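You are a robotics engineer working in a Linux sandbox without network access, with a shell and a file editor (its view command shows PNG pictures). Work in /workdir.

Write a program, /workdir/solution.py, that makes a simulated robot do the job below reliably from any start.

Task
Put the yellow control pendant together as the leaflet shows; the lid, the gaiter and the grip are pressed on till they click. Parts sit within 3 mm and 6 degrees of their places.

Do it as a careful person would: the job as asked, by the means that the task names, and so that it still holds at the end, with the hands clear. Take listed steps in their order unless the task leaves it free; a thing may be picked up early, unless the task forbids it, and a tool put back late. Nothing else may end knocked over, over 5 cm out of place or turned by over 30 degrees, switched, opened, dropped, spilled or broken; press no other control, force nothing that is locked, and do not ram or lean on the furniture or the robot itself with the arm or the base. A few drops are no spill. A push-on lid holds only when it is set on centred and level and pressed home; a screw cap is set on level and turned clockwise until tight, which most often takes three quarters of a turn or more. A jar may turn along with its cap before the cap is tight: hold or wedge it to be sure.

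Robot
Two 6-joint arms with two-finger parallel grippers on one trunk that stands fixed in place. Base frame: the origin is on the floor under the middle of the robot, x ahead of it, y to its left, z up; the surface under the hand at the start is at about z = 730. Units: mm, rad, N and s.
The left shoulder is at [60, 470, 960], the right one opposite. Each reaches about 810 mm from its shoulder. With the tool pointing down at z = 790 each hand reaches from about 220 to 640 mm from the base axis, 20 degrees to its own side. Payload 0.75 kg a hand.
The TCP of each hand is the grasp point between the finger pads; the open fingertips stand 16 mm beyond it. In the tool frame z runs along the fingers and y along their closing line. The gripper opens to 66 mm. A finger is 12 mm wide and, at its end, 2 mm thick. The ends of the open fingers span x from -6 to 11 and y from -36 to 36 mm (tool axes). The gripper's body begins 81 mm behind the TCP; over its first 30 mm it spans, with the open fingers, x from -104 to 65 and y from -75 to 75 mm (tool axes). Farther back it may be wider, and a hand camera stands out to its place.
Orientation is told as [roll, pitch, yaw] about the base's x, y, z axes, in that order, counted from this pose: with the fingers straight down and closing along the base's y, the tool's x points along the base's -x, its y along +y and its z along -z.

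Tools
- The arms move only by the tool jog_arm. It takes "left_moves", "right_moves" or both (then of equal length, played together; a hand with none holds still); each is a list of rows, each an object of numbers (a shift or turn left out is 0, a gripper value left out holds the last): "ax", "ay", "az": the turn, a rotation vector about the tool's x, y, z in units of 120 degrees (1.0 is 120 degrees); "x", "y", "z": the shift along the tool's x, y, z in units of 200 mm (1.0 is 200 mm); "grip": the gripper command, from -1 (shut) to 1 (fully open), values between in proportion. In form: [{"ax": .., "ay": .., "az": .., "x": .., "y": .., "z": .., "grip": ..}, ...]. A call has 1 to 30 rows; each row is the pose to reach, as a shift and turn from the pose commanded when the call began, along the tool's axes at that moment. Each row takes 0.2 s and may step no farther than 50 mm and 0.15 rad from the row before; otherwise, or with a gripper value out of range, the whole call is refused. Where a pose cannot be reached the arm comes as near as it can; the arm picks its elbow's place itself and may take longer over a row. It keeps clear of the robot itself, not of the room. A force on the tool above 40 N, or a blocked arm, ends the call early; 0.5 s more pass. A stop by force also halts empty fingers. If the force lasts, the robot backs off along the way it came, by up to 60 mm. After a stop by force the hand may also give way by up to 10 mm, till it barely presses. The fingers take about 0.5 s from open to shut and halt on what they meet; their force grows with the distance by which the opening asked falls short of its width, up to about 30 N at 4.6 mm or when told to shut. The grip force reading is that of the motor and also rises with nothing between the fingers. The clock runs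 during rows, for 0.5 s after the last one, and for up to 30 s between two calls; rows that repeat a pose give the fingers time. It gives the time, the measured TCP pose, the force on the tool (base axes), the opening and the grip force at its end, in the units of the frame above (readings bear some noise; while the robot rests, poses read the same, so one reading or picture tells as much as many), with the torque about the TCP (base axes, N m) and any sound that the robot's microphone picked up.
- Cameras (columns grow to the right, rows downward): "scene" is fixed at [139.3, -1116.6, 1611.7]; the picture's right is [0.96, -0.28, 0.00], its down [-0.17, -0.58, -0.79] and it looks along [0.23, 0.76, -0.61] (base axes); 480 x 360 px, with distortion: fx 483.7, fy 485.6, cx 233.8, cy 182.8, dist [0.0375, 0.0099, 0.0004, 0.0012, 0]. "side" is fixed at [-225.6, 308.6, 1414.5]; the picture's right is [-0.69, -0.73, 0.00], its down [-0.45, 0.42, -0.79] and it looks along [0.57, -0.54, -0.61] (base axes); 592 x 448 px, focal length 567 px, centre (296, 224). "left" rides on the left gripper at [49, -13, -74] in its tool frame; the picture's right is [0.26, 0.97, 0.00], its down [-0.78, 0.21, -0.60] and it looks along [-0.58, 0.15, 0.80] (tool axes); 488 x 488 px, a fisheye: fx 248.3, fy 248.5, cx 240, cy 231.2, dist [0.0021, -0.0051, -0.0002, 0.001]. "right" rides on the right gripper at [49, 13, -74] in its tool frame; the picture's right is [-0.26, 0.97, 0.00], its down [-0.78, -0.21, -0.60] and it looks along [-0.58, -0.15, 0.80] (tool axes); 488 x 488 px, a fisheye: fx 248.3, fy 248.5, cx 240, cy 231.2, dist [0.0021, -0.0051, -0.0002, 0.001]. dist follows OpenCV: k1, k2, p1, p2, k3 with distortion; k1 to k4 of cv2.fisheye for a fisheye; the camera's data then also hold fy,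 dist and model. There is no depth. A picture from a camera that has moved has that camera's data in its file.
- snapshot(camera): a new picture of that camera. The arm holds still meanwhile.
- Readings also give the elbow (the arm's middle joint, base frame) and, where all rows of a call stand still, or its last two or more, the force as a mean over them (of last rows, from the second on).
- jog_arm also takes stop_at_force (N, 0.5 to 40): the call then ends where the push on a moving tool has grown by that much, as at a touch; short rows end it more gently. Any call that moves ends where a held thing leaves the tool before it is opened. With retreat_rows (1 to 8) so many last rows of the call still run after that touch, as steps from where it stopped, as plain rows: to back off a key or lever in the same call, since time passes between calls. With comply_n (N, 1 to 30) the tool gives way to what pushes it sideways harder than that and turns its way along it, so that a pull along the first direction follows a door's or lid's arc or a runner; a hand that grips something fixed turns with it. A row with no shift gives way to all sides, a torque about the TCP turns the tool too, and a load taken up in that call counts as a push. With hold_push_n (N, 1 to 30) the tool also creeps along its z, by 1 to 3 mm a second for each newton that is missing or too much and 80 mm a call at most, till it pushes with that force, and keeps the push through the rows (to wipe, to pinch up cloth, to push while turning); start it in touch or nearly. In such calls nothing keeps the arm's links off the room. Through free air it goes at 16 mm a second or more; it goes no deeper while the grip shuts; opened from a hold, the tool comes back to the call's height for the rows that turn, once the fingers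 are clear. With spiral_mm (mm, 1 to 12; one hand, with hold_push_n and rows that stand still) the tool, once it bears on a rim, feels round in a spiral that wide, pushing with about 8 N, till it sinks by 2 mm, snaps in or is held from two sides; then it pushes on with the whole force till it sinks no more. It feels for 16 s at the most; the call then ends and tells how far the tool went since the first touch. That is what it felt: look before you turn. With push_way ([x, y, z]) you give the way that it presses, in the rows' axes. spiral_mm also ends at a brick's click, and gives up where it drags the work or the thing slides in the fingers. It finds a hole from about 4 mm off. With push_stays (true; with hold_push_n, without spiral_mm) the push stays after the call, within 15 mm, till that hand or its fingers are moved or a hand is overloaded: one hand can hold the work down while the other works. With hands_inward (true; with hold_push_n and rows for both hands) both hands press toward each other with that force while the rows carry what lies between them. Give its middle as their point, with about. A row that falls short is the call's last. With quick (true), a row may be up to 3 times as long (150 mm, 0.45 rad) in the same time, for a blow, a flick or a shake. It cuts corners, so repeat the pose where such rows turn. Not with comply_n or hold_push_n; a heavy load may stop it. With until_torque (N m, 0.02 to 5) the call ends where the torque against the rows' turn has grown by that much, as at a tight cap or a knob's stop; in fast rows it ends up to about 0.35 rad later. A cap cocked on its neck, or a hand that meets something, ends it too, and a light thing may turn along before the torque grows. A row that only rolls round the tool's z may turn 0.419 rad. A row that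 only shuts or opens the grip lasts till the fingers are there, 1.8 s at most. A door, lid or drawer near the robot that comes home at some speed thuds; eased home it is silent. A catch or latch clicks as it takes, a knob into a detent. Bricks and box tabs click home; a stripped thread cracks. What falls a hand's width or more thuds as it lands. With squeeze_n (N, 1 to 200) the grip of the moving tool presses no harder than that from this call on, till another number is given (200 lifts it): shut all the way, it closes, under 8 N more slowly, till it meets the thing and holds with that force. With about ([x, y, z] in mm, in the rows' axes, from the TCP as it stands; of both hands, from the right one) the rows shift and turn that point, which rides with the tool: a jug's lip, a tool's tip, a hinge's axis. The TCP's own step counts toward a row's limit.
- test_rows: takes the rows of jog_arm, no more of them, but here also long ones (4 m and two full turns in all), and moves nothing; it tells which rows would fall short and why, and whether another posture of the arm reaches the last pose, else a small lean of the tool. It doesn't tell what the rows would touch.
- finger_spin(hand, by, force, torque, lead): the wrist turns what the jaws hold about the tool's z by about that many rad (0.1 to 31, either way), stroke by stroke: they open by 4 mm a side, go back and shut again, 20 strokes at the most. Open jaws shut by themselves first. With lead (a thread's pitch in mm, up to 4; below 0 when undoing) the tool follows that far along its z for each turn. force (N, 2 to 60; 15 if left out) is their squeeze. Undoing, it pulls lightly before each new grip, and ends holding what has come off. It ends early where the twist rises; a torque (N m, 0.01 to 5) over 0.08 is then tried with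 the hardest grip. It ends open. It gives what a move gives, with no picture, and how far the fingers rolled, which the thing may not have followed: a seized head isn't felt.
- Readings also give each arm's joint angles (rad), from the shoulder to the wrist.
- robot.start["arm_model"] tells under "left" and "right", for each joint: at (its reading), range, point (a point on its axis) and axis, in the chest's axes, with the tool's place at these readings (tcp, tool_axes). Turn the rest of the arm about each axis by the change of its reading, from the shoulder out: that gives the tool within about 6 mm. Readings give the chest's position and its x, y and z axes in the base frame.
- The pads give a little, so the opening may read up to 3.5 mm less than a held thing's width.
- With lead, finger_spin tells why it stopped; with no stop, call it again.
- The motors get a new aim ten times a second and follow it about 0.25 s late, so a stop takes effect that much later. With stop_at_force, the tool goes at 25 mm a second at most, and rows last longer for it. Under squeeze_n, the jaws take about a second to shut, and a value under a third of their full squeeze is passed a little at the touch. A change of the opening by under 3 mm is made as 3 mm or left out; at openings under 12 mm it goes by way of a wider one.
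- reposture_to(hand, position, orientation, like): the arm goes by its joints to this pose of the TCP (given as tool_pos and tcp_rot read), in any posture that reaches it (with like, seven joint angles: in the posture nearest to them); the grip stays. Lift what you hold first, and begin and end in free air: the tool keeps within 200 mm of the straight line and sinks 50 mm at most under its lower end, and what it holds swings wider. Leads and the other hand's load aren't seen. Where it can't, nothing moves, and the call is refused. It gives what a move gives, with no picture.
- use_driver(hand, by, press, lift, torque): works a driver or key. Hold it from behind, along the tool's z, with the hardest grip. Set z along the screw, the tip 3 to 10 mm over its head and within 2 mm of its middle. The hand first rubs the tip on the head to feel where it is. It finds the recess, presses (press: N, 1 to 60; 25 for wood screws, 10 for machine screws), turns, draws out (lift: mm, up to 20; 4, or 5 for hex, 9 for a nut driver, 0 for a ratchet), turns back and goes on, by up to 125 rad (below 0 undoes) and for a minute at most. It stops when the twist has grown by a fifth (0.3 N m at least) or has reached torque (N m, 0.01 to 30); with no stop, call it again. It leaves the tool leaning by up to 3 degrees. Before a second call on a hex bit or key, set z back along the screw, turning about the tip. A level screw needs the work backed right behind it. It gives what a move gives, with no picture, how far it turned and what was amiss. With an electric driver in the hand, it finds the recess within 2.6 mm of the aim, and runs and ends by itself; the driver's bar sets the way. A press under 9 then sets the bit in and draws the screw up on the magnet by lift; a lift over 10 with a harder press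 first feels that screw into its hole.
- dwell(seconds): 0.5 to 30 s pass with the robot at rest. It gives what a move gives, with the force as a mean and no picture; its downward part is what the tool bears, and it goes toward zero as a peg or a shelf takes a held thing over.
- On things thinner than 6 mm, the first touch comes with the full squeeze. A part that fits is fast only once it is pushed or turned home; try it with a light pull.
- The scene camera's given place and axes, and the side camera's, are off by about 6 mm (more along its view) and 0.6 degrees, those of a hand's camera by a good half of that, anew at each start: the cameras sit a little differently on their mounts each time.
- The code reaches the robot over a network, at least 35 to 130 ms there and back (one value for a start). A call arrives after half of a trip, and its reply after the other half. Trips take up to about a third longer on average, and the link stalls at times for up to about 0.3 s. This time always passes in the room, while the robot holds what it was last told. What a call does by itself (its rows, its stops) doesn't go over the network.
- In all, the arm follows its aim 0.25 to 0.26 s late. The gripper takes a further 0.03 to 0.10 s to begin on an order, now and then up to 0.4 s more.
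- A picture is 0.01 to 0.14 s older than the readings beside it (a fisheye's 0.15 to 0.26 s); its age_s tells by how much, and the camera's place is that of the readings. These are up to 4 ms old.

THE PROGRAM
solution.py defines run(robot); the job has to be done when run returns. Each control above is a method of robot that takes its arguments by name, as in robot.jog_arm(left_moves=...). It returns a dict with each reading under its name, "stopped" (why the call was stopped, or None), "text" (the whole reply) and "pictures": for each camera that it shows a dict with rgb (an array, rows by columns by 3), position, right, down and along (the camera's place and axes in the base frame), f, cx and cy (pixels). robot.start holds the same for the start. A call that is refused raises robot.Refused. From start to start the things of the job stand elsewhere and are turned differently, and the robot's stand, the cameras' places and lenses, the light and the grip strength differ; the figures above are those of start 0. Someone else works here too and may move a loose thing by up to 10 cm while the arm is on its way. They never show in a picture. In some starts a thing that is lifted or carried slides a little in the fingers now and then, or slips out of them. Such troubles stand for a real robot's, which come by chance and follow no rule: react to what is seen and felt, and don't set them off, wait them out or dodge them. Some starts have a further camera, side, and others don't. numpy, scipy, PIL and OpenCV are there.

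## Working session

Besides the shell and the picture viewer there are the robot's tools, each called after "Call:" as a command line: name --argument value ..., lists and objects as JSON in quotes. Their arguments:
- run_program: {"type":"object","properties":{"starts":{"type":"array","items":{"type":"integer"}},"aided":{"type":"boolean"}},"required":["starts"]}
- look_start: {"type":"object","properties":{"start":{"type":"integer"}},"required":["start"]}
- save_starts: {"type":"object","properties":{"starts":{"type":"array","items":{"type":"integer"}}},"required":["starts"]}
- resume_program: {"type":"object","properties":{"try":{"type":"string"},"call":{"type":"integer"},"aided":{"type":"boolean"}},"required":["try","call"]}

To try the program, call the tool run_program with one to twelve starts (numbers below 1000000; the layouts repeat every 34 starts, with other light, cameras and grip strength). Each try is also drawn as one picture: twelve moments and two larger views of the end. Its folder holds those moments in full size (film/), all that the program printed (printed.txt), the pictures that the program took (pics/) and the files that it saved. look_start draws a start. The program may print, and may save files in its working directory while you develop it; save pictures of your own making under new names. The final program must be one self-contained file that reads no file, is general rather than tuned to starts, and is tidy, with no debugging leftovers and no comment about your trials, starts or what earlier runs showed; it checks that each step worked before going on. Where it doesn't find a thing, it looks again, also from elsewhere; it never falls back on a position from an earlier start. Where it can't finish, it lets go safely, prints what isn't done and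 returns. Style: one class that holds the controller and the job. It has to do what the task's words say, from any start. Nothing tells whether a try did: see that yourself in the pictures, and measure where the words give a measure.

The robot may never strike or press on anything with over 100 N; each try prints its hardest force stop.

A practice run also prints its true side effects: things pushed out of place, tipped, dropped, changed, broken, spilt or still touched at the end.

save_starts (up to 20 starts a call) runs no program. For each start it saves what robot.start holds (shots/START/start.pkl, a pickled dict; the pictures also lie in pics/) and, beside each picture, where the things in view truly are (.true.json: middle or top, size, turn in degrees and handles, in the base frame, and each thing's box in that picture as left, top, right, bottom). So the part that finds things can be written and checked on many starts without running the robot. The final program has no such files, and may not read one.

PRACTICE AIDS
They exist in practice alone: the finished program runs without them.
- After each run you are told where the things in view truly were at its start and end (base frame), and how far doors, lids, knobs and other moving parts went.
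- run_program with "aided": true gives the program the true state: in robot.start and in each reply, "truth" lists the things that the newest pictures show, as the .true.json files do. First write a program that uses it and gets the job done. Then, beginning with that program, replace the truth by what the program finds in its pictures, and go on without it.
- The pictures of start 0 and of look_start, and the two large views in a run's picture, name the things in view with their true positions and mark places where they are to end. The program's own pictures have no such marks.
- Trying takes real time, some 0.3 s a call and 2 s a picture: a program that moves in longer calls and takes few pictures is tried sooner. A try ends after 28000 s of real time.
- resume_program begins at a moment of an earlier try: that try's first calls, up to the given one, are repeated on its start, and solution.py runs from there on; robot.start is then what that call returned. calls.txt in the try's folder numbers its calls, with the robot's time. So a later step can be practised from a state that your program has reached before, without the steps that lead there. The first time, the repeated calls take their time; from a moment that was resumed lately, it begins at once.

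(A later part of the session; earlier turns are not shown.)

```bash
cd /workdir && sed -n 1,250p src/f_ctl.py
```

```text
# ---------------------------------------------------------------- the controller and the job

ROW_UNITS = np.repeat([200.0, np.radians(120)], 3)
STIFFNESS = np.array([250e3, 280e3, 220e3, 75e3, 75e3, 75e3])
PARKS = {"left": (330, 300, 950), "right": (330, -330, 950)}
DETOUR = 1.0
# A fallen part is turned up by this much and then tips onto its foot.
RIGHTING = np.radians(72)
# An upward force above this tells that the hand bears on something.
BEARING = 3.2
# How widely a part that catches is rubbed about, try by try.
RUBS = (1.8, 2.5, 3.5, 4.5, 5, 6, 6, 6)
SIGHT = unit([-0.25, 0, 0.97])
# Places to look at, in a first and a second sweep of the table.
SWEEPS = ([(540, 130), (320, 110), (290, -120), (540, -120), (540, -420), (290, -400)],
          [(430, 230), (620, 40), (250, 20), (420, -30), (620, -270), (420, -520), (230, -260), (420, -270)])
# Views of the case that tell an arm's errors: the distance, the hand's lean, the side that it leans to, and its roll.
CASE_VIEWS = {"right": [(260, 0, 0, -0.7), (220, 0, 0, 0.8), (200, 0.5, 0, 0), (200, 0.45, 1.5, -1.5), (200, 0.45, -1.5, 1.5),
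                        (200, 0.3, 3.1, -2.3)],
              "left": [(330, 0.5, 0, 0), (330, 0.6, 0, 1.2), (330, 0.6, 0, -1.2)]}
SEAT_VIEWS = [(170, 0.45, 1.5, -1.2), (170, 0.45, -1.5, 1.2), (170, 0.4, 0, 0)]
# How far a pose may be off, in shifts and turns.
UNSURE, SEATED, ASKEW = (15, 15, 15, 0.08, 0.08, 0.08), (1, 1, 1, 0.02, 0.02, 0.02), (6, 6, 5, 0.12, 0.12, 0.1)
DROPPED = (8, 8, 12, 0.25, 0.25, 0.15)
HELD, SLID = (1.5, 0.3, 0.7, 0.005, 0.04, 0.015), (5, 0.4, 5, 0.006, 0.25, 0.02)
NEAR, FAR = (8, 5, 3, 1.5), (20, 14, 9, 6, 4, 2.5, 1.5)


class Trouble(Exception):
    """A step did not go as it should."""


class PendantJob:
    """Puts the control pendant together."""

    def __init__(self, robot):
        self.robot, self.reply, self.clicked, self.phase = robot, robot.start, False, 0
        self.left, self.right = Arm("left", robot.start), Arm("right", robot.start)
        self.arms = self.right, self.left
        self.case, self.leaflet, self.table = Thing(CASE), Thing(LEAFLET), None
        self.case_doubted = False
        board, lid = Thing(BOARD, self.case, (0, 0, 28)), Thing(LID, self.case, (0, 0, 41))
        self.parts = [*(Thing(GROMMET, self.case, (x, 0, 26)) for x in (-90, 90)),
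                      *(Thing(DAMPER, self.case, (x, 0, 16)) for x in (-POST, POST)),
                      board,
                      Thing(KEYPAD, board, (KEYS, 0, 2)),
                      Thing(GASKET, self.case, (0, 0, 44)),
                      lid,
                      Thing(GAITER, lid, (STICK, 0, 11)),
                      Thing(COLLAR, lid, (STICK, 0, 14)),
                      Thing(GRIP, board, (STICK, 0, 60))]
        self.things = sorted([self.case, self.leaflet, Thing(REST), *self.parts], key=lambda thing: PLAINEST.index(thing.kind))

    def scene(self, *without):
        """The things on the table whose places are known, as solids and poses."""
        return [(thing.solids, thing.pose) for thing in self.things if thing.pose is not None and thing not in without]

    def surroundings(self, thing):
        """All that may hide a thing: the other things and what the hands hold."""
        return self.scene(thing) + [(arm.load.thing.solids, arm.pose @ arm.load.pose) for arm in self.arms if arm.load]

    # ------------------------------------------------------------ moving

    def jog(self, arm, aims, grip=None, **options):
        """Send the arm through some commanded poses, in steps that fit a row; tells whether it got through them."""
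        aims = [between for last, aim in zip([arm.forward(arm.aim), *aims], aims) for between in stages(last, aim, 48, 0.143)]
        for first in range(0, len(aims), 30):
            origin, rows = arm.forward(arm.aim), []
            for aim in aims[first:first + 30]:
                change = (gap(origin, aim) / ROW_UNITS).round(7)
                rows.append(dict(zip(("x", "y", "z", "ax", "ay", "az"), change.tolist())))
                if grip is not None:
                    rows[-1]["grip"] = float(np.clip(2 * grip / OPEN - 1, -1, 1))
            self.reply = self.robot.jog_arm(**{arm.side + "_moves": rows}, **options)
            stopped = self.reply["stopped"]
            arm.read(self.reply)
            arm.aim = arm.reading if stopped else arm.solve(aim)
            self.clicked |= any(sound in self.reply["text"] for sound in ("snap", "click"))
            if arm.load and (arm.opening < 2 or "left the tool" in (stopped or "")):
                thing, arm.load = arm.load.thing, None
                thing.lose(arm.pose)
                self.note('SLIP', thing.kind.name, arm.pose[:3, 3])
                raise Trouble(f"the {thing.kind.name} slipped out of the fingers")
            if stopped:
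                return False
        return True

    def steer(self, arm, aims, **options):
        """Move the joints' aims through some values, in steps that fit a row."""
        poses, last = [], arm.aim
        for aim in aims:
            probes = [arm.forward(q) for q in np.linspace(last, aim, 7)]
            steps = [gap(a, b) for a, b in zip(probes, probes[1:])]
            count = int(6 * max(max(norm(s[:3]) / 42, norm(s[3:]) / 0.125) for s in steps)) + 1
            poses += [arm.forward(q) for q in np.linspace(last, aim, count + 1)[1:]]
            last = aim
        return self.jog(arm, poses + poses[-1:], **options)

    def follow(self, arm, path, **options):
        """Move through some joint angles in free air, making up for the joints' sag and play."""
        rest, play = arm.reading + arm.sag(arm.reading), arm.play(arm.reading)
        arm.aim = np.clip(arm.aim, rest - 1.4 * play, rest + 1.4 * play)
        slack, last, aims = (arm.aim - rest) / play, arm.angles, []
        for q in path:
            slack = np.where(np.abs(q - last) > 0.002, np.sign(q - last), slack)
            aims.append(q - arm.error(q) + arm.sag(q) + slack * arm.play(q))
            last = q
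        return self.steer(arm, aims, **options)

    def glide(self, arm, target, **options):
        """Go along a straight line to a near pose."""
        return self.follow(arm, [arm.nearest(pose) for pose in stages(arm.pose, target, 12, 0.1)], **options)

    def shifted_aim(self, arm, shift):
        """The commanded pose, not turned, that shifts the tool by so much in base axes."""
        origin, place = arm.forward(arm.aim), arm.pose[:3, 3]
        effects = [arm.forward(arm.angles + arm.solve(shifted(origin, 0.1 * e)) - arm.aim)[:3, 3] - place for e in np.eye(3)]
        return shifted(origin, np.linalg.solve(np.transpose(effects), 0.1 * np.asarray(shift, float)))

    def slide(self, arm, shift, pace=8.0, **options):
        """Go on by a shift without turning; the joints keep their play if it continues the last move."""
        origin, goal = arm.forward(arm.aim), self.shifted_aim(arm, shift)
        shares = np.linspace(0, 1, int(norm(shift) / pace) + 2)[1:]
        return self.jog(arm, [shifted(origin, (goal - origin)[:3, 3] * s) for s in [*shares, 1]], **options)

    def swing(self, arm, aim, **options):
        """Come to a commanded pose from above and from one side, so that the play is always taken up alike."""
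        q = arm.solve(aim)
        back = (2 * arm.play(q) + [0.004, 0.008, 0.006, 0, 0, 0]) * [-1, -1, -arm.elbow_way, 0, 0, 0]

        def away(shares):
            return shifted(aim, arm.wrist(q + back * [*shares, 0, 0, 0]) - arm.wrist(q))

        shares = [(0, 1, 0), (1, 1, 1), (1, 1, 1), (0.3, 1, 0.3), (0, 1, 0), (0, 0.5, 0), (0, 0.15, 0), (0, 0, 0), (0, 0, 0)]
        return self.jog(arm, [away(s) for s in shares], **options)

    def settle(self, arm, target, near=0.4, square=0.009, **options):
        """Bring the tool to a pose in free air, ready to go straight down from it."""
        q = arm.solve(target)
        arm.elbow_way = 1 if arm.wrist(q)[2] - 8 > arm.shoulder[2] else -1
        aim = q - arm.error(q) + arm.sag(q) + arm.play(q) * [1, 1, arm.elbow_way, 0, -1, 0]
        self.follow(arm, [arm.solve(shifted(target, 6 * UP))], **options)
        self.swing(arm, arm.forward(aim))
        for _ in range(6):
            miss = gap(arm.pose, target)
            if norm(miss[:3]) < near and norm(miss[3:]) < square:
                break
            self.correct(arm, target, square)

    def correct(self, arm, target, square=0.009):
        """One step toward a near pose; a small turn is left out, since turning unsettles the wrist."""
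        if norm(gap(arm.pose, target)[3:]) > square:
            return self.swing(arm, arm.forward(arm.aim + arm.solve(target) - arm.angles))
        return self.swing(arm, self.shifted_aim(arm, (target - arm.pose)[:3, 3]))

    def wiggle(self, arm, origin, size):
        """Rub the tool's tip to and fro in all directions round a commanded pose, and twist it a little."""
        aims = []
        for row in range(1, 28):
            self.phase += 1
            shift = size * np.sin(row * np.pi / 3) * about_z(0.125 * self.phase)[:, 0]
            aims.append(arm.rocked(origin, shift, 0.004 * size * np.sin(0.73 * self.phase) * (row < 27)))
        return self.jog(arm, aims + [origin])

    def stand_room(self, arm, pose, opening):
        """How far the hand would keep from the robot's own stand, which the arm judges by its readings."""
        q, points = arm.solve(pose), np.vstack([HAND_POINTS, finger_points(round(opening))])
        points = np.vstack([apply(pose, points), apply(arm.forward(q - arm.error(q) + arm.sag(q)), points)])
        return np.maximum(points[:, 0] - STAND_FRONT, points[:, 2] - STAND_TOP).min()

    def room_at(self, arm, pose, scene):
        """How far the hand and its load would be from the things at a pose."""
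        points = [HAND_POINTS, finger_points(round(arm.opening))]
        if arm.load:
            points.append(apply(arm.load.pose, arm.load.thing.kind.points))
        return min(clearance(apply(pose, np.vstack(points)), scene), self.stand_room(arm, pose, arm.opening) + 14)

    def travel(self, arm, target, **options):
        """Go up, across and down to a pose, high enough to clear all things; a load is kept low."""
        start, scene = arm.pose, self.scene()

        def leg(pose, height, inward):
            rise = height - pose[2, 3]
            return [arm.nearest(shifted(pose, UP * rise * s), inward * s ** 3) for s in np.linspace(0, 1, int(rise / 25) + 2)]

        ways, lowest = [], max(start[2, 3], target[2, 3], TABLE_HEIGHT + (0 if arm.load else 120))
        for rise, inward in ((0, 0), (20, 0), (45, 0), (70, 0), (100, 0), (45, 60), (100, 70), (130, 140), (200, 200)):
            up, down = leg(start, lowest + rise, inward), leg(target, lowest + rise, inward)[::-1]
            across = np.linspace(up[-1], down[0], int(np.abs(up[-1] - down[0]) @ [600, 600, 300, 200, 200, 100] / 25) + 2)
            ways.append((min(self.room_at(arm, arm.forward(q), scene) for q in across), [*up[1:], *down]))
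            if ways[-1][0] > 20:
                break
        room, path = best_of(ways)
        self.note('travel', arm.side, target[:3, 3], len(ways), room)
        if not self.follow(arm, path, **options):
            raise Trouble(f"the {arm.side} arm was stopped on its way")
        if differ(arm.pose, arm.forward(path[-1]), 12, 0.08):
            self.note('SHORT', gap(arm.pose, arm.forward(path[-1])), path[-1])
            self.follow(arm, path[-1:])
            if differ(arm.pose, arm.forward(path[-1]), 12, 0.08):
                raise Trouble(f"the {arm.side} arm fell short")

    def park(self, arm):
        if norm(arm.pose[:3, 3] - PARKS[arm.side]) > 30:
            self.travel(arm, frame(PARKS[arm.side], TOOL_DOWN), grip=OPEN)

    def make_way(self, arm):
        self.park(self.left if arm is self.right else self.right)

    def press(self, arm, forces):
        """Push straight down with each of some forces in turn, till it clicks, and ease off."""
        rest, lead = arm.aim, arm.rates(arm.angles).T @ -UP / STIFFNESS
        start = arm.pose
        for force in forces:
            done = self.steer(arm, np.linspace(arm.aim, rest + force * lead, 5)[1:])
            self.note('press', force, (arm.pose - start)[:3, 3], gap(start, arm.pose)[3:] * 1e3, arm.force, arm.opening)
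            if not done:
                return
            if self.clicked:
                break
        self.steer(arm, np.linspace(arm.aim, rest, 4)[1:])
        self.note('eased', (arm.pose - start)[:3, 3], arm.force)

    def grip(self, arm, opening, **options):
        return self.jog(arm, [arm.forward(arm.aim)] * 3, grip=opening, **options)

    # ------------------------------------------------------------ looking

    def look(self, arm):
        """A picture of a hand's camera, with its true pose and with the fingers marked."""
        picture = Picture(self.robot.snapshot(camera=arm.side)["pictures"][arm.side])
        picture.pose = arm.pose @ arm.mount
        picture.hide(fingers(round(arm.opening)), arm.pose)
        return picture

    def view(self, arm, point, distance, tilt=0.0, side=0.0, roll=0.0):
        """A picture of a point from about the asked direction, or None if the arm can't get there."""
        outward, scene = about_z(bearing(arm.shoulder, point)), self.scene()
        for extra in sorted(np.arange(-0.3, 0.85, 0.1), key=abs):
            axes = outward @ about_y(-extra) @ about_z(side) @ about_y(-tilt) @ about_z(roll - side) @ TOOL_DOWN
            tool = frame(point - axes @ (arm.mount[:3, 3] + distance * SIGHT), axes)
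            if arm.spare(tool) > 5 and arm.room(arm.solve(tool)) > 0.01 and self.room_at(arm, tool, scene) > 19:
                self.make_way(arm)
                self.travel(arm, tool)
                return self.look(arm)
        return None

    def sweep(self, spots, roll):
```

```bash
cd /workdir && sed -n 251,500p src/f_ctl.py
```

```text
        """Pictures of some places on the table, each taken by a free hand, the nearer one if it can."""
        pictures = []
        for x, y in spots:
            point = np.array([x, y, TABLE_HEIGHT])
            for arm in sorted(self.arms, key=lambda arm: norm(point - arm.shoulder)):
                picture = None if arm.load else self.view(arm, point, 290, roll=roll - bearing(arm.shoulder, point) / 2)
                if picture:
                    pictures.append(picture)
                    break
        return pictures

    def refit(self, thing, pictures, pose, spread=None, reaches=NEAR):
        """How well a thing's edges agree with pictures at best, near some pose, and the pose at which they do."""
        prior = information_in(pose, spread or thing.kind.spread, pose[:3, 3])
        pose, agreement, _ = fit_shape(pictures, thing.solids, pose, prior, self.surroundings(thing), reaches)
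        return agreement, pose

    def guesses(self, thing, pictures, area, fallen=False):
        """Poses within an area at which pictures show a thing's colours; a fallen one may lie in any way and on other things."""
        kind, stances = thing.kind, [frame(UP * height) for height in thing.kind.rests]
        if fallen:
            stances = [shifted(stance, height * UP) for height in (0, 20, 45)
                       for stance in (frame(), *(kind.laid(fall.tipped()) for fall in kind.falls))]
        patterns = [Pattern(thing.solids, stance) for stance in stances]
        for picture in pictures:
            blind = (TABLE, GOLD, MIRROR, patterns[0].main) if fallen else range(len(PALETTE))
            backdrop = picture.backdrop(self.surroundings(thing), blind)
            for pattern, stance in zip(patterns, stances):
                turns = LEAFLET_TURNS if kind is LEAFLET else (0, 2 * np.pi / (1 if lean(stance) else kind.symmetry))
                for score, place in pattern.match(picture, *backdrop, area, turns):
                    place = place if thing.pose is None or fallen else kind.turned_like(place, thing.pose)
                    for yaw in (0, np.pi) if kind in (BOARD, LID) and not lean(stance) else (0,):
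                        yield score, picture, place @ frame(yaw=yaw) @ stance

    def candidates(self, thing, pictures, area, **how):
        """Poses that a thing may have within an area, each with how well its colours and its edges agree."""
        for score, picture, pose in self.guesses(thing, pictures, area):
            yield (score, 1.0, pose) if thing is self.leaflet else (score, *self.refit(thing, picture, pose, **how))

    def find(self, thing, pictures, **how):
        """Look for a thing all over some pictures; tells whether they show it."""
        area = LEAFLET_AREA if thing is self.leaflet else WORK_AREA
        found = self.candidates(thing, pictures, area, **how)
        confidence, pose = best_of((score * agreement, pose) for score, agreement, pose in found)
        self.note('find', thing.kind.name, confidence, None if pose is None else self.versus(thing, pose))
        if confidence > thing.kind.sure:
            thing.pose = pose
        return confidence > thing.kind.sure

    def locate(self, thing, picture, **how):
        """Find a thing again, where it was or nearby; tells whether the picture shows it."""
        agreement, pose = self.refit(thing, picture, thing.pose, **how)
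        first = agreement
        if agreement < 0.72:
            found = self.candidates(thing, [picture], thing.pose[:2, 3] + [[-130], [130]], **how)
            agreement, pose = best_of([(agreement, pose), *((fit - 0.08, other) for score, fit, other in found
                                                           if score * fit > 0.7 * thing.kind.sure)])
        self.note('locate', thing.kind.name, first, agreement, gap(thing.pose, pose) * [1, 1, 1, 1e3, 1e3, 1e3])
        if agreement > 0.3:
            thing.pose = pose
        return agreement > 0.3

    def review(self, picture, *without):
        """Follow up things that a picture should show and does not; tells whether one has moved."""
        moved = False
        for thing in self.things:
            if thing.pose is None or thing in (self.leaflet, *without) or norm(thing.pose[:3, 3] - picture.pose[:3, 3]) > 300:
                continue
            if picture.shows(picture.project(apply(thing.pose, thing.kind.points))).mean() > 0.7:
                before = thing.pose
                if self.refit(thing, picture, before)[0] < 0.3 and self.locate(thing, picture):
                    moved |= differ(before, thing.pose, 10, 0.3)
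        return moved

    def search(self, things, near=None):
        """Look for some things, first at a likely place and then all over the table; gives those still missing."""
        for spots, roll in zip(([] if near is None else [near[:2]], *SWEEPS), (0, 0, 0.9)):
            if things and spots:
                pictures = self.sweep(spots, roll)
                things = [thing for thing in things if not self.find(thing, pictures)]
        return things

    def fit_fallen(self, thing, pictures, guesses):
        """For the likeliest guesses of a fallen part: the score, how well pictures agree, and the pose that is fitted to them."""
        points = thing.kind.points
        for score, source, guess in sorted(guesses, key=lambda guess: -guess[0])[:16]:
            grounded = apply(guess, points)[:, 2].min() < TABLE_HEIGHT + 10
            for spread, reaches, handicap in [(ON_TABLE, NEAR, 0)] * grounded + [(DROPPED, FAR, 0.1)]:
                pose = self.refit(thing, pictures or source, guess, spread, reaches)[1]
                agreement = np.mean([self.refit(thing, one, pose, SEATED, NEAR[2:])[0] for one in pictures or [source]])
                if min(clearance(apply(pose, points), self.scene(thing)), apply(pose, points)[:, 2].min() - TABLE_HEIGHT) > -4:
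                    yield score, agreement - handicap, pose

    def examine(self, thing, place):
        """Look from three sides at a place where a fallen part may lie; tells whether it does."""
        for arm in sorted(self.arms, key=lambda arm: norm(place - arm.shoulder) + 150 * (arm is self.left)):
            pictures = [picture for view in SEAT_VIEWS if (picture := self.view(arm, place, *view))]
            if len(pictures) > 1:
                guesses = list(self.guesses(thing, pictures, place[:2] + [[-60], [60]], True))
                if norm((place - thing.goal[:3, 3])[:2]) < 30:
                    guesses += [(1.0, None, shifted(thing.goal, height * UP)) for height in (0, thing.kind.entry)]
                agreement, pose = best_of(fit[1:] for fit in self.fit_fallen(thing, pictures, guesses))
                self.note('examine', thing.kind.name, agreement, None if pose is None else self.versus(thing, pose))
                thing.pose = pose if agreement > 0.25 + thing.kind.sure / 2 else None
                break
        return thing.pose is not None

    def recover(self, thing):
        """Find a part that was dropped or has gone: in its seat, where it was last, or anywhere on the table."""
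        if norm((thing.lost_at - thing.goal[:3, 3])[:2]) < 30 and self.examine(thing, thing.goal[:3, 3]):
            return
        for spots, roll in zip(([thing.lost_at[:2]], *SWEEPS), (0, 0, 0.9)):
            fits = self.fit_fallen(thing, None, self.guesses(thing, self.sweep(spots, roll), WORK_AREA, True))
            tried = []
            for score, agreement, pose in sorted(fits, key=lambda fit: -fit[0] * fit[1]):
                if score * agreement > 0.3 * thing.kind.sure and all(norm(pose[:2, 3] - place) > 50 for place in tried):
                    self.note('suspect', thing.kind.name, score, agreement, self.versus(thing, pose))
                    tried.append(pose[:2, 3])
                    if len(tried) <= 2 and self.examine(thing, pose[:3, 3]):
                        return
        raise Trouble(f"the {thing.kind.name} was not found")

    def see_load(self, arm, picture):
        """Fit the pose of a held part, which may have slid in the fingers; tells whether it is known how it sits."""
        load, firm = arm.load, abs(arm.opening - arm.load.seen_at) < 0.8
        solids, best, clear, found = load.shape(arm.opening), 0.25, False, None
        for drop, spread, reaches, handicap in ((0, HELD, NEAR[-2:], 0), (0, HELD, NEAR, 0.1 * firm),
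                                                *((drop, SLID, FAR, 0.08 + 0.17 * firm) for drop in (0, 8, 16, 26, 38))):
            if best + handicap > 0.9 or drop and best > 0.4:
                break
            guess, prior = shifted(arm.pose @ load.pose, -drop * UP), information_in(load.pose, spread, FINGERTIP)
            pose, agreement, _ = fit_shape(picture, solids, guess, prior, self.scene(), reaches)
            if agreement - handicap > best and not differ(guess, pose, 14, 0.6):
                best, clear, found = agreement - handicap, agreement > 0.55 or not firm, inverse(arm.pose) @ pose
        self.note('load', best, clear, None if found is None else gap(load.pose, found) * [1, 1, 1, 1e3, 1e3, 1e3], arm.opening)
        if clear:
            load.pose, load.seen_at = found, arm.opening
        return clear or firm

    def see_on_work(self, thing, pictures):
        """Fit the pose of a part that lies in its seat or near it; gives how well the pictures agree."""
        kind = thing.kind
        fits = [self.refit(thing, pictures, thing.goal, SEATED)]
        self.note('SEAT', kind.name, len(pictures), fits[0][0], gap(thing.goal, fits[0][1]) * [1, 1, 1, 1e3, 1e3, 1e3], kind.apart(fits[0][1], thing.goal), self.versus(thing))
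        perches = [thing.goal @ frame((x, y, kind.entry)) for x, y in ((0, 0), (-6, 0), (6, 0), (0, -6), (0, 6))]
        for guess in (thing.pose, *perches) if fits[0][0] < 0.75 and len(pictures) > 1 else ():
            agreement, pose = self.refit(thing, pictures, guess, ASKEW, FAR)
            self.note('  perch', agreement, kind.apart(pose, thing.goal)) if agreement > fits[0][0] else 0
            if not differ(guess, pose, 25, 0.7) and clearance(apply(pose, kind.points), self.scene(thing)) > -3:
                fits.append((agreement - 0.12, pose))
        agreement, thing.pose = best_of(fits)
        return agreement

    # ------------------------------------------------------------ getting ready

    def find_fingers(self, arm):
        """Learn the seat of a hand's camera from the outline of its fingers."""
        information = np.diag(MOUNT_SPREAD ** -2.0)
        for opening in (24, OPEN):
            self.grip(arm, opening)
            picture = self.look(arm)
            picture.hidden[:HAND_ROW] = 0
            tool, agreement, information = fit_shape(picture, fingers(round(arm.opening)), arm.pose, information, reaches=FAR)
            arm.mount = inverse(tool) @ picture.pose
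            self.note('fingers', arm.side, agreement, arm.mount[:3, 3])
        arm.finger_sighting = inverse(arm.mount), surety(information, [0.3, 0.3, 0.3, 0.005, 0.005, 0.005])

    def calibrate(self):
        """Fit both arms' offsets, their cameras' seats and the case's pose to all sightings; gives the misfit that is left."""
        def misfits(change):
            case = self.case.pose @ step(change[:6])
            return np.r_[case[2, :2] / 0.001, (case[2, 3] - TABLE_HEIGHT) / 0.5,
                         self.right.misfits(change[6:18], case), self.left.misfits(change[18:], case)]

        scale = np.repeat([1, 0.01, *2 * [0.01, 0.01, 1, 0.01]], 3)
        fit = least_squares(misfits, np.zeros(30), x_scale=scale, ftol=1e-3, max_nfev=20)
        self.case.pose = self.case.pose @ step(fit.x[:6])
        for arm, change in zip(self.arms, np.split(fit.x[6:], 2)):
            arm.offsets, arm.mount = arm.offsets + change[:6], arm.mount @ step(change[6:])
        self.note('calib', np.degrees(self.right.offsets), np.degrees(self.left.offsets), self.case.pose[:3, 3], np.degrees(heading(self.case.pose)), fit.fun.std())
        return fit.fun.std()

    @staticmethod
    def label_evidence(picture, pose):
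        """Above zero if a picture shows the label on the case's front wall or a bare back wall; below zero the other way round."""
        evidence = 0.0
        for sign, turned in zip((1, -1), CASE.turns):
            wall = pose @ turned
            middle, beside = apply(wall, LABEL), apply(wall, LABEL + np.sign(LABEL) * [50, 0, 0])
            facing, pixels = unit(middle - picture.pose[:3, 3]) @ wall[:3, 1], picture.project(np.stack([middle, beside]))
            paler = np.diff(tone(picture.sample(pixels))[..., 2], axis=0)[0]
            evidence += sign * np.mean((paler - 0.3) * picture.shows(pixels).all(0) * (facing - 0.15).clip(0))
        return evidence

    def learn_arms(self):
        """Learn the arms' errors and the case's pose from views of the case; tells whether these agree."""
        for spot in [(430, -170), *SWEEPS[0][::-1]]:
            pictures = self.sweep([spot], 0)
            self.find(self.leaflet, pictures)
            if self.find(self.case, pictures, spread=UNSURE, reaches=FAR):
                break
        else:
            return False
        label = 0.0
        for arm in self.arms:
            for view in CASE_VIEWS[arm.side]:
                picture, expected = self.view(arm, apply(self.case.pose, 30 * UP), *view), self.case.pose
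                if picture and self.locate(self.case, picture, spread=UNSURE, reaches=FAR):
                    seen, _, information = fit_shape(picture, CASE.solids, self.case.pose, UNSURE, reaches=NEAR[2:])
                    arm.sightings.append((arm.reading, inverse(picture.pose) @ seen, surety(information, [0.2] * 3 + [0.0015] * 3)))
                    label += self.label_evidence(picture, seen)
                    self.case.pose = expected
                    if self.calibrate() > 2.6:
                        return False
        self.note('label', label)
        self.case.pose = self.case.pose @ CASE.turns[int(label < 0)]
        return len(self.right.sightings) >= 4 and len(self.left.sightings) >= 2 and abs(label) > 0.02

    def get_ready(self):
        """Learn the robot's own errors, and find all the things."""
        for arm in self.arms[::-1]:
            self.park(arm)
            self.find_fingers(arm)
        mounts = [arm.mount for arm in self.arms]
        for _ in range(4):
            for arm, mount in zip(self.arms, mounts):
                arm.offsets, arm.mount, arm.sightings = np.zeros(6), mount, []
            if self.learn_arms():
                break
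        else:
            raise Trouble("the case was not seen clearly")
        self.search([thing for thing in self.things if thing is not self.case])
        feet = np.vstack([apply(pose, skin(solids, 50)) for solids, pose in self.scene()])
        self.table = np.percentile(feet[feet[:, 2] < TABLE_HEIGHT + 14, :2], (0, 100), 0)
```

```bash
cd /workdir && cat src/g_plan.py
```

```text
    # ------------------------------------------------------------ planning

    def pose_cost(self, arm, tool, opening, above, scene):
        """How awkward it is to work at a pose and to come down to it; infinite where that can't be done."""
        if tool[2, 2] > -0.6:
            return np.inf
        top = shifted(tool, above * UP)
        spare = min(arm.spare(tool), arm.spare(top))
        room = min(arm.room(arm.solve(tool)), arm.room(arm.solve(top))) if spare > 0 else -1
        if room < 0:
            return np.inf
        tips, hand = apply(tool, finger_points(round(opening))), apply(tool, HAND_POINTS)
        tip_room = clearance(tips, scene, 6)
        hand_room = min(clearance(hand, scene, 25), hand[:, 2].min() - TABLE_HEIGHT)
        stand_room = self.stand_room(arm, tool, opening)
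        if tip_room < 0.3 or hand_room < 9 or stand_room < 5:
            return np.inf
        return (max(0, 1 - stand_room / 20) ** 2 + max(0, 1 - spare / 30) ** 2 + max(0, 1 - room / 0.3) ** 2
                + (1 - tip_room / 6) ** 2 * 1.5 + (1 - hand_room / 25) ** 2)

    def ways(self, arm, turns, pose, holds, scene, above=25, margins=(3, 8)):
        """For each hold that the arm can have on a part at a pose: its cost, the part's turn and the fingers' margin."""
        found = {}
        for hold in holds if turns else ():
            width = hold.grasp.width
            cost, k, margin = min((self.pose_cost(arm, pose @ turn @ hold.pose, width + 2 * margin, above, scene) - margin / 25, k, margin)
                                  for k, turn in enumerate(turns) for margin in {min(m, (OPEN - width) / 2) for m in margins})
            if cost < np.inf:
                found[hold] = cost, turns[k], margin
        return found

    @staticmethod
    def moves(arm, first, last, spot=None):
        """The plans for all holds that suit both ends of a move."""
        return [Plan(hold.cost + first[hold][0] + last[hold][0], arm, hold, first[hold][2], first[hold][1], last[hold][1], spot)
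                for hold in first if hold in last]

    def free_spots(self, thing, scene, margin=7):
        """Poses in which a part can stand on the table, clear of other things; the handiest come first."""
        kind, (low, high) = thing.kind, self.table
        cells, eye = grid(low - 4, high + 4, 2), UP * 1e4
        depth = cast(scene, eye, unit(lifted(cells, TABLE_HEIGHT) - eye).reshape(-1, 3))[0].reshape(cells.shape[:2])
        room = 2 * ndimage.distance_transform_edt(np.isinf(depth)) * np.all((cells >= low) & (cells <= high), -1)
        places, found = grid(low, high, 12).reshape(-1, 2), []
        for yaw in np.arange(0, 2 * np.pi / kind.symmetry - 0.01, np.pi / 12):
            index = ((places[:, None] + (kind.bulk @ about_z(yaw).T)[:, :2] - cells[0, 0]) / 2).round()
            least = ndimage.map_coordinates(room.T, np.moveaxis(index, -1, 0), order=0).min(1)
            costs = np.linalg.norm(places - RELAY, axis=1) / 400 + (1 - least / 25).clip(0) ** 2
            found += [(cost, frame([*place, TABLE_HEIGHT], yaw=yaw)) for cost, place in zip(costs[least > margin], places[least > margin])]
        given = []
        for _, spot in sorted(found, key=lambda pair: pair[0]):
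            mark = np.r_[spot[:2, 3], 70 * spot[:2, 0]]
            if not given or np.linalg.norm(given - mark, axis=1).min() > 26:
                given.append(mark)
                yield spot

    def plan_righting(self, thing):
        """The next move of a fallen part: onto its foot if that can be done, or else with its top toward the right shoulder."""
        kind, scene = thing.kind, self.scene(thing)
        fall, turned = min(product(kind.falls, kind.turns), key=lambda pair: lean(thing.pose @ pair[1] @ inverse(pair[0].tipped())))
        starts = {arm: self.ways(arm, [turned], thing.pose, fall.holds, scene) for arm in self.arms}
        for less in (RIGHTING, 0):
            plans = []
            for spot in islice(self.free_spots(thing, scene, 16), 40):
                toward = unit((self.right.shoulder - spot[:3, 3]) * [1, 1, 0])
                rests = [turn @ kind.laid(fall.tipped(less)) for turn in kind.turns[::2 if kind.symmetry == ROUND else 1]]
                rests = [rest for rest in rests if less or (spot @ rest)[:3, 2] @ toward > 0.8]
                for arm in self.arms:
                    plans += self.moves(arm, starts[arm], self.ways(arm, rests, spot, starts[arm], scene, margins=(4,)), spot)
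                if len(plans) > 30:
                    break
            if plans:
                return cheapest(plans)
        raise Trouble(f"the fallen {kind.name} is out of reach")

    def plan(self, thing):
        """The next move of a part: to its seat if an arm can do that well, or else to a better spot on the table."""
        kind, scene = thing.kind, self.scene(thing)
        if kind.falls and lean(thing.pose) > 0.9:
            return self.plan_righting(thing)

        def picks(arm, pose, holds, **how):
            return self.ways(arm, kind.turns, pose, holds, scene, **how)

        starts = {arm: picks(arm, thing.pose, thing.holds) for arm in self.arms}
        seats = picks(self.right, shifted(thing.goal, kind.drop * UP), [hold for hold in thing.holds if hold.grasp.seats],
                      above=min(kind.hover + 8, 65), margins=(1.5,))
        if not seats:
            raise Trouble(f"the seat of the {kind.name} is out of reach")
        ideal = min(hold.cost + way[0] for hold, way in seats.items())
        plans = self.moves(self.right, starts[self.right], seats)
        for tried, spot in enumerate(self.free_spots(thing, scene) if any(starts.values()) else ()):
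            if plans and cheapest(plans).cost < ideal + DETOUR + tried / 40:
                break
            firsts = [plan for arm in self.arms
                      for plan in self.moves(arm, starts[arm], picks(arm, spot, starts[arm], margins=(3,)), spot)]
            if firsts:
                first = cheapest(firsts)
                onward = [plan.cost for plan in self.moves(self.right, picks(self.right, spot, seats), seats)]
                if first.arm is self.left and min(onward, default=9) > ideal + 2:
                    onward += [ideal + DETOUR + 1 + hold.cost + way[0] for hold, way in picks(self.right, spot, thing.holds).items()]
                if onward:
                    cramped = max(0, 1 - clearance(apply(spot, kind.points), scene) / 16) ** 2
                    first.cost += min(onward) + DETOUR + 2 * cramped
                    plans.append(first)
        if not plans:
            raise Trouble(f"the {kind.name} is out of reach")
        return cheapest(plans)
```

```bash
cd /workdir && cat src/h_job.py
```

```text
    # ------------------------------------------------------------ handling parts

    def reach_for(self, thing):
        """Bring a hand over a part and see it from close by; gives the plan that holds good then."""
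        for _ in range(5):
            if thing.pose is None:
                self.recover(thing)
            plan, planned = self.plan(thing), thing.pose
            arm, pose = plan.arm, planned @ plan.first_turn
            self.note('PLAN', thing.kind.name, arm.side, plan.cost, plan.hold.grasp, np.degrees(lean(pose @ plan.hold.pose @ frame(axes=TOOL_DOWN))), None if plan.spot is None else (plan.spot[:2, 3], round(np.degrees(lean(plan.last_turn)))))
            self.make_way(arm)
            self.travel(arm, shifted(pose @ plan.hold.pose, (thing.top(pose, plan.hold.grasp) + 25) * UP), grip=OPEN)
            picture = self.look(arm)
            if not self.locate(thing, picture):
                thing.lose(planned)
            elif not self.review(picture, thing) and not differ(planned, thing.pose, 12, 0.25):
                return plan
        raise Trouble(f"the {thing.kind.name} was not found")

    def sink(self, arm, target):
        """Go straight down to a pose, and ease off if something is in the way; gives the distance that is left."""
        free = arm.force[2]
        for _ in range(2):
            self.slide(arm, (target - arm.pose)[:3, 3] * UP)
            short = (arm.pose - target)[2, 3]
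            self.note('at grasp', (arm.pose - target)[:3, 3], arm.force)
            if arm.force[2] > free + 2.2:
                self.slide(arm, max(short, 0.5) * UP)
                break
            if short < 0.9:
                break
        return short

    def touch(self, arm, expected):
        """Go down till the fingertips bear on something at about some pose; gives by how much higher that is."""
        free = max(arm.force[2], 0)
        for stride in ((arm.pose - expected)[2, 3], 1.5, 1.5, 1.5, 1.5, 1.5):
            self.slide(arm, -stride * UP)
            self.note('touch', (arm.pose - expected)[:3, 3], arm.force)
            if arm.force[2] > free + BEARING:
                break
        return (arm.pose - expected)[2, 3]

    def take(self, thing, plan):
        """Pick a part up; the fingertips first feel for the gaiter's top and for the table under the gasket."""
        arm, kind, grasp = plan.arm, thing.kind, plan.hold.grasp
        pose, self.clicked = thing.pose @ plan.first_turn, False
        top = thing.top(pose, grasp)

        def tool(height):
            return shifted(pose @ plan.hold.pose, height * UP)

        if grasp is GAITER.grasps[0]:
            self.glide(arm, tool(top + 11), grip=5)
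            self.settle(arm, tool(top + 5), near=1.2, square=0.02)
            pose = shifted(pose, self.touch(arm, tool(top)) * UP)
            self.glide(arm, tool(top + 7))
        self.glide(arm, tool(min(top, 14) + 9), grip=grasp.width + 2 * plan.margin)
        self.settle(arm, tool(min(top, 14) + 3), near=1.2, square=0.02)
        if kind is GASKET and apply(pose, grasp.point)[2] < TABLE_HEIGHT + 2.5:
            short = self.touch(arm, tool(-0.5))
            pose = shifted(pose, short * UP)
            self.slide(arm, 1.5 * UP)
        else:
            short = self.sink(arm, tool(-0.4 if kind is not GASKET else -3 if plan.spot is not None else -0.4 - 1.5 * thing.misses))
        if short > 4.5 or not self.grip(arm, 0, squeeze_n=kind.squeeze) or not 0.35 * grasp.width < arm.opening < grasp.width + 2:
            thing.misses += 1
            self.note('BAD GRASP', arm.opening)
            thing.distrust(plan.hold)
            self.grip(arm, grasp.width + 2 * plan.margin + 3)
            self.glide(arm, tool(top + 15))
            raise Trouble(f"the fingers got no good hold of the {kind.name}")
        self.note('closed', arm.opening, self.reply[arm.side + '_grasp_force'], (arm.pose - tool(0))[:3, 3], arm.force)
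        nominal = inverse(plan.hold.pose)
        off = apply(inverse(arm.pose) @ pose, grasp.point) - apply(nominal, grasp.point)
        arm.load, thing.pose = Load(thing, shifted(nominal, off * [1, 0, 1]), grasp.width, plan.last_turn), None
        self.follow(arm, [arm.nearest(tool(height)) for height in ((2, 4) if self.threaded(arm) else (3, 12, 30))])
        if not self.see_load(arm, self.look(arm)):
            thing.distrust(plan.hold)
            raise Trouble(f"the {kind.name} does not sit well in the fingers")

    def let_go(self, arm, rise):
        """Open a little and go straight up."""
        load, arm.load = arm.load, None
        load.thing.pose = arm.pose @ load.pose
        self.grip(arm, min(OPEN, max(load.width, arm.opening) + 7))
        self.glide(arm, shifted(arm.pose, rise * UP))

    def set_aside(self, arm, spot):
        """Stand the held part on the table."""
        thing = arm.load.thing

        def tool(height):
            return shifted(spot, height * UP) @ inverse(arm.load.pose)

        self.travel(arm, tool(25))
        picture = self.look(arm)
        self.see_load(arm, picture)
        if self.review(picture) and clearance(apply(spot, thing.kind.bulk), self.scene()) < 8:
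            raise Trouble(f"the place for the {thing.kind.name} is taken")
        self.settle(arm, tool(8), near=2, square=0.02)
        lowest = min(TABLE_HEIGHT, apply(tool(0), finger_points(round(arm.opening)))[:, 2].min() + 1)
        self.slide(arm, (tool(TABLE_HEIGHT - lowest - 1.5) - arm.pose)[:3, 3] * UP)
        self.note('aside', (arm.pose - tool(0))[:3, 3], arm.force)
        self.let_go(arm, thing.kind.height + 15)
        thing.pose = frame([*thing.pose[:2, 3], TABLE_HEIGHT], yaw=heading(thing.pose))
        if lean(spot) > 0.1:
            thing.lose(spot)

    def put_down(self, arm):
        """Get rid of a held part safely, at the best free spot."""
        load, scene = arm.load, self.scene()
        if self.threaded(arm):
            return self.let_go(arm, load.thing.kind.arrival)
        poses = [spot @ turned for spot in islice(self.free_spots(load.thing, scene), 80) for turned in load.thing.kind.turns]
        ease, pose = best_of((-self.pose_cost(arm, pose @ inverse(load.pose), load.width + 6, 25, scene), pose) for pose in poses)
        if pose is not None and ease > -np.inf:
            self.set_aside(arm, pose)
        else:
            self.slide(arm, (TABLE_HEIGHT - apply(arm.pose @ load.pose, load.thing.kind.points)[:, 2].min()) * UP, stop_at_force=15)
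            self.let_go(arm, load.thing.kind.height + 15)
        return load.thing.lose(load.thing.pose)

    @staticmethod
    def over_seat(arm, height):
        """The tool's pose that holds its part at some height above the seat."""
        return shifted(arm.load.thing.goal @ arm.load.turn, height * UP) @ inverse(arm.load.pose)

    @staticmethod
    def miss(arm):
        """How far the held part is from its seat."""
        return (arm.pose @ arm.load.pose - arm.load.thing.goal)[:3, 3]

    def threaded(self, arm):
        """Whether the hand holds the gasket by its sides round the stick; lifted off again, it would buckle and fall."""
        return arm.load.thing.kind is GASKET and arm.load.width > 50 and np.all(np.abs(self.miss(arm)) < (25, 25, 60))

    def see_work(self, arm):
        """See how the held part and the case stand to each other now."""
        picture, before, load = self.look(arm), self.case.pose, arm.load
        seen = self.see_load(arm, picture)
        if not self.locate(self.case, picture) or differ(before, self.case.pose, 8, 0.08):
            self.case_doubted = True
            raise Trouble("the case is not where it was")
        if not seen or arm.opening < 0.6 * load.width and load.thing.kind is not GASKET:
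            raise Trouble(f"the {load.thing.kind.name} has slid too far in the fingers")

    def line_up(self, arm):
        """Bring the held part exactly over its seat."""
        hover = arm.load.thing.kind.hover
        self.glide(arm, self.over_seat(arm, hover + 6))
        self.settle(arm, self.over_seat(arm, hover), near=1.5)
        self.see_work(arm)
        for _ in range(6):
            error = gap(arm.pose, self.over_seat(arm, hover))
            if norm(self.miss(arm)[:2]) < 0.5 and norm(error[3:]) < 0.012:
                break
            self.correct(arm, arm.pose @ step(0.8 * error))
        self.note('lined up', self.miss(arm), gap(arm.pose, self.over_seat(arm, 0))[3:] * 1e3)

    def trimmed(self, arm, aim):
        """A commanded pose in which the wrist makes up for what the held part is off its seat sideways, unless that is resisted."""
        off, kind = self.miss(arm) * [1, 1, 0], arm.load.thing.kind
        twist = turn_vector(self.over_seat(arm, 0) @ inverse(arm.pose))[2] * (kind.symmetry != ROUND)
        if self.miss(arm)[2] < min(kind.entry - 3, 20) or arm.force @ unit(off) > min(4, kind.squeeze / 2):
            return aim
        return arm.rocked(aim, -unit(off) * min(0.9 * norm(off), 2) * (norm(off) > 0.3), twist * (abs(twist) > 0.003))

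    def feel_down(self, arm):
        """Go down in small steps, and rub the part to and fro where it catches; tells whether it got to its seat."""
        kind, held, rubs, waits = arm.load.thing.kind, arm.load.pose, 0, 0
        for _ in range(90):
            height = self.miss(arm)[2]
            if height < kind.drop - 0.5:
                return True
            if arm.force[2] < BEARING + 0.7 + 0.2 * rubs:
                stride = 0.7 if arm.force[2] > BEARING else 3.0 if 7 < height < kind.entry - 6 else 1.1
                if height > kind.entry - 0.5 and norm(self.miss(arm)[:2]) > 0.5 and waits < 8:
                    stride, waits = 0, waits + 1
                if not self.jog(arm, [self.trimmed(arm, self.shifted_aim(arm, -stride * UP))] * 2):
                    break
                self.note('step', stride, self.miss(arm), arm.force, arm.opening, turn_vector(self.over_seat(arm, 0) @ inverse(arm.pose)) * 1e3)
                if height - self.miss(arm)[2] > 0.5 * stride or arm.force[2] < BEARING:
                    continue
            if self.miss(arm)[2] < kind.drop + (4 if kind.clicks else 1.0 + 0.12 * rubs):
                return True
            if rubs:
                self.see_load(arm, self.look(arm))
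            if rubs == len(RUBS) or differ(held, arm.load.pose, 4, 0.12):
                break
            if not self.wiggle(arm, self.trimmed(arm, arm.forward(arm.aim)), min(RUBS[rubs], kind.squeeze * 0.6)):
                break
            rubs += 1
            self.note('wiggle', rubs, self.miss(arm), arm.force, arm.opening)
        return False

    def lower(self, arm):
        """Ease the held part into its seat and, if it is one that clicks, press it home; tells whether that worked."""
        kind, self.clicked = arm.load.thing.kind, False
        for height in (40, kind.entry + 8, kind.entry + 2):
            if self.miss(arm)[2] > height + 1.5:
                self.slide(arm, height * UP - self.miss(arm) * [0.6, 0.6, 1])
                self.note('down', height, self.miss(arm), arm.force, arm.opening)
            if kind is GASKET and height == kind.entry + 8:
                self.see_work(arm)
        if not self.feel_down(arm):
            return False
        if kind.clicks and not self.clicked:
            self.grip(arm, 0, squeeze_n=200)
            self.press(arm, (12, 20, 26, 31, 36, 41))
        self.see_load(arm, self.look(arm))
        self.note('end', self.miss(arm))
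        return self.clicked if kind.clicks else self.miss(arm)[2] < kind.drop + 4

    def insert(self, thing, plan):
        """Bring the held part to its seat and let go of it there."""
        arm, kind = plan.arm, thing.kind
        if self.threaded(arm):
            arm.load.turn = inverse(thing.goal) @ kind.turned_like(thing.goal, arm.pose @ arm.load.pose)
            self.glide(arm, self.over_seat(arm, kind.entry + 3))
        else:
            across = self.case.pose[:3, 1] * np.sign(self.case.pose[:3, 1] @ (arm.shoulder - self.case.pose[:3, 3]))
            self.travel(arm, shifted(self.over_seat(arm, kind.arrival), across * (70 if kind is LID else 0)))
            self.see_work(arm)
            if kind is LID:
                self.glide(arm, self.over_seat(arm, kind.arrival))
        for _ in range(3):
            if differ(arm.load.pose, inverse(plan.hold.pose), 4, 0.1):
                if self.pose_cost(arm, self.over_seat(arm, kind.drop + 1), arm.load.width + 1, 15, self.scene()) == np.inf:
                    raise Trouble(f"the {kind.name} has slid too far in the fingers")
            if not self.threaded(arm):
                self.line_up(arm)
            if self.lower(arm) or self.threaded(arm):
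                return self.let_go(arm, kind.arrival + 10)
        thing.distrust(plan.hold)
        raise Trouble(f"the {kind.name} does not go into its seat")

    def seated(self, thing):
        near = thing.kind.apart(thing.pose, thing.goal) < (10 if thing.kind.clicks else thing.kind.tolerance)
        return near and (self.clicked or not thing.kind.clicks)

    def check_seat(self, arm, thing):
        """See that a part has stayed in its seat, from more sides if in doubt, and from then on count it as a piece of the case."""
        kind, pictures, agreement = thing.kind, [], 0.0
        self.grip(arm, OPEN)
        for view in (None, *SEAT_VIEWS):
            picture, before = self.view(arm, thing.goal[:3, 3], *view) if view else self.look(arm), self.case.pose
            if picture and self.locate(self.case, picture):
                for earlier in pictures:
                    earlier.pose = self.case.pose @ inverse(before) @ earlier.pose
                pictures.append(picture)
                if len(pictures) != 2:
                    agreement = self.see_on_work(thing, pictures)
                if len(pictures) == 3 or agreement > 0.7 and kind is not GASKET and kind.apart(thing.pose, thing.goal) < 2:
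                    break
        if agreement < 0.25:
            thing.lose(thing.goal)
            raise Trouble(f"the {kind.name} is not seen in its seat")
        if not self.seated(thing):
            raise Trouble(f"the {kind.name} lies askew")
        if kind is BOARD:
            thing.seat = thing.seat @ step(gap(thing.goal, thing.pose).clip(-0.9, 0.9) * [1, 1, 0, 0, 0, 1])
        self.case.solids += [Moved(solid, inverse(self.case.pose) @ thing.goal) for solid in thing.solids]
        self.things.remove(thing)

    def fit(self, thing):
        """Take a part to its seat, by way of a better spot on the table if need be."""
        troubles = []
        for _ in range(14):
            try:
                for arm in self.arms:
                    if arm.load:
                        self.put_down(arm)
                if self.case_doubted and self.search([self.case], self.case.pose[:3, 3]):
                    raise Trouble("the case was not found")
                self.case_doubted = False
                if thing.pose is None:
                    self.recover(thing)
                    if self.seated(thing):
                        return self.check_seat(self.right, thing)
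                plan = self.reach_for(thing)
                self.take(thing, plan)
                if plan.spot is None:
                    self.insert(thing, plan)
                    return self.check_seat(plan.arm, thing)
                self.set_aside(plan.arm, plan.spot @ plan.last_turn)
            except Trouble as trouble:
                self.note('TROUBLE', trouble, self.versus(thing))
                troubles.append(str(trouble))
                if troubles.count(str(trouble)) > (1 if "found" in str(trouble) else 3):
                    break
        raise Trouble(", ".join(dict.fromkeys(troubles)) or f"the {thing.kind.name} could not be brought to its seat")

    def withdraw(self):
        """Leave the hands empty and clear of the work."""
        for arm in self.arms:
            for action in (self.put_down, self.park):
                try:
                    if arm.load or action == self.park:
                        action(arm)
                except Trouble as trouble:
                    print(f"While withdrawing: {trouble}.")

    def run(self):
        try:
            self.get_ready()
            for part in self.parts:
                self.fit(part)
            print("The pendant is put together.")
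        except Trouble as trouble:
            print(f"Stopped: {trouble}. Not fitted:", ", ".join(part.kind.name for part in self.parts if part in self.things))
        self.withdraw()
```

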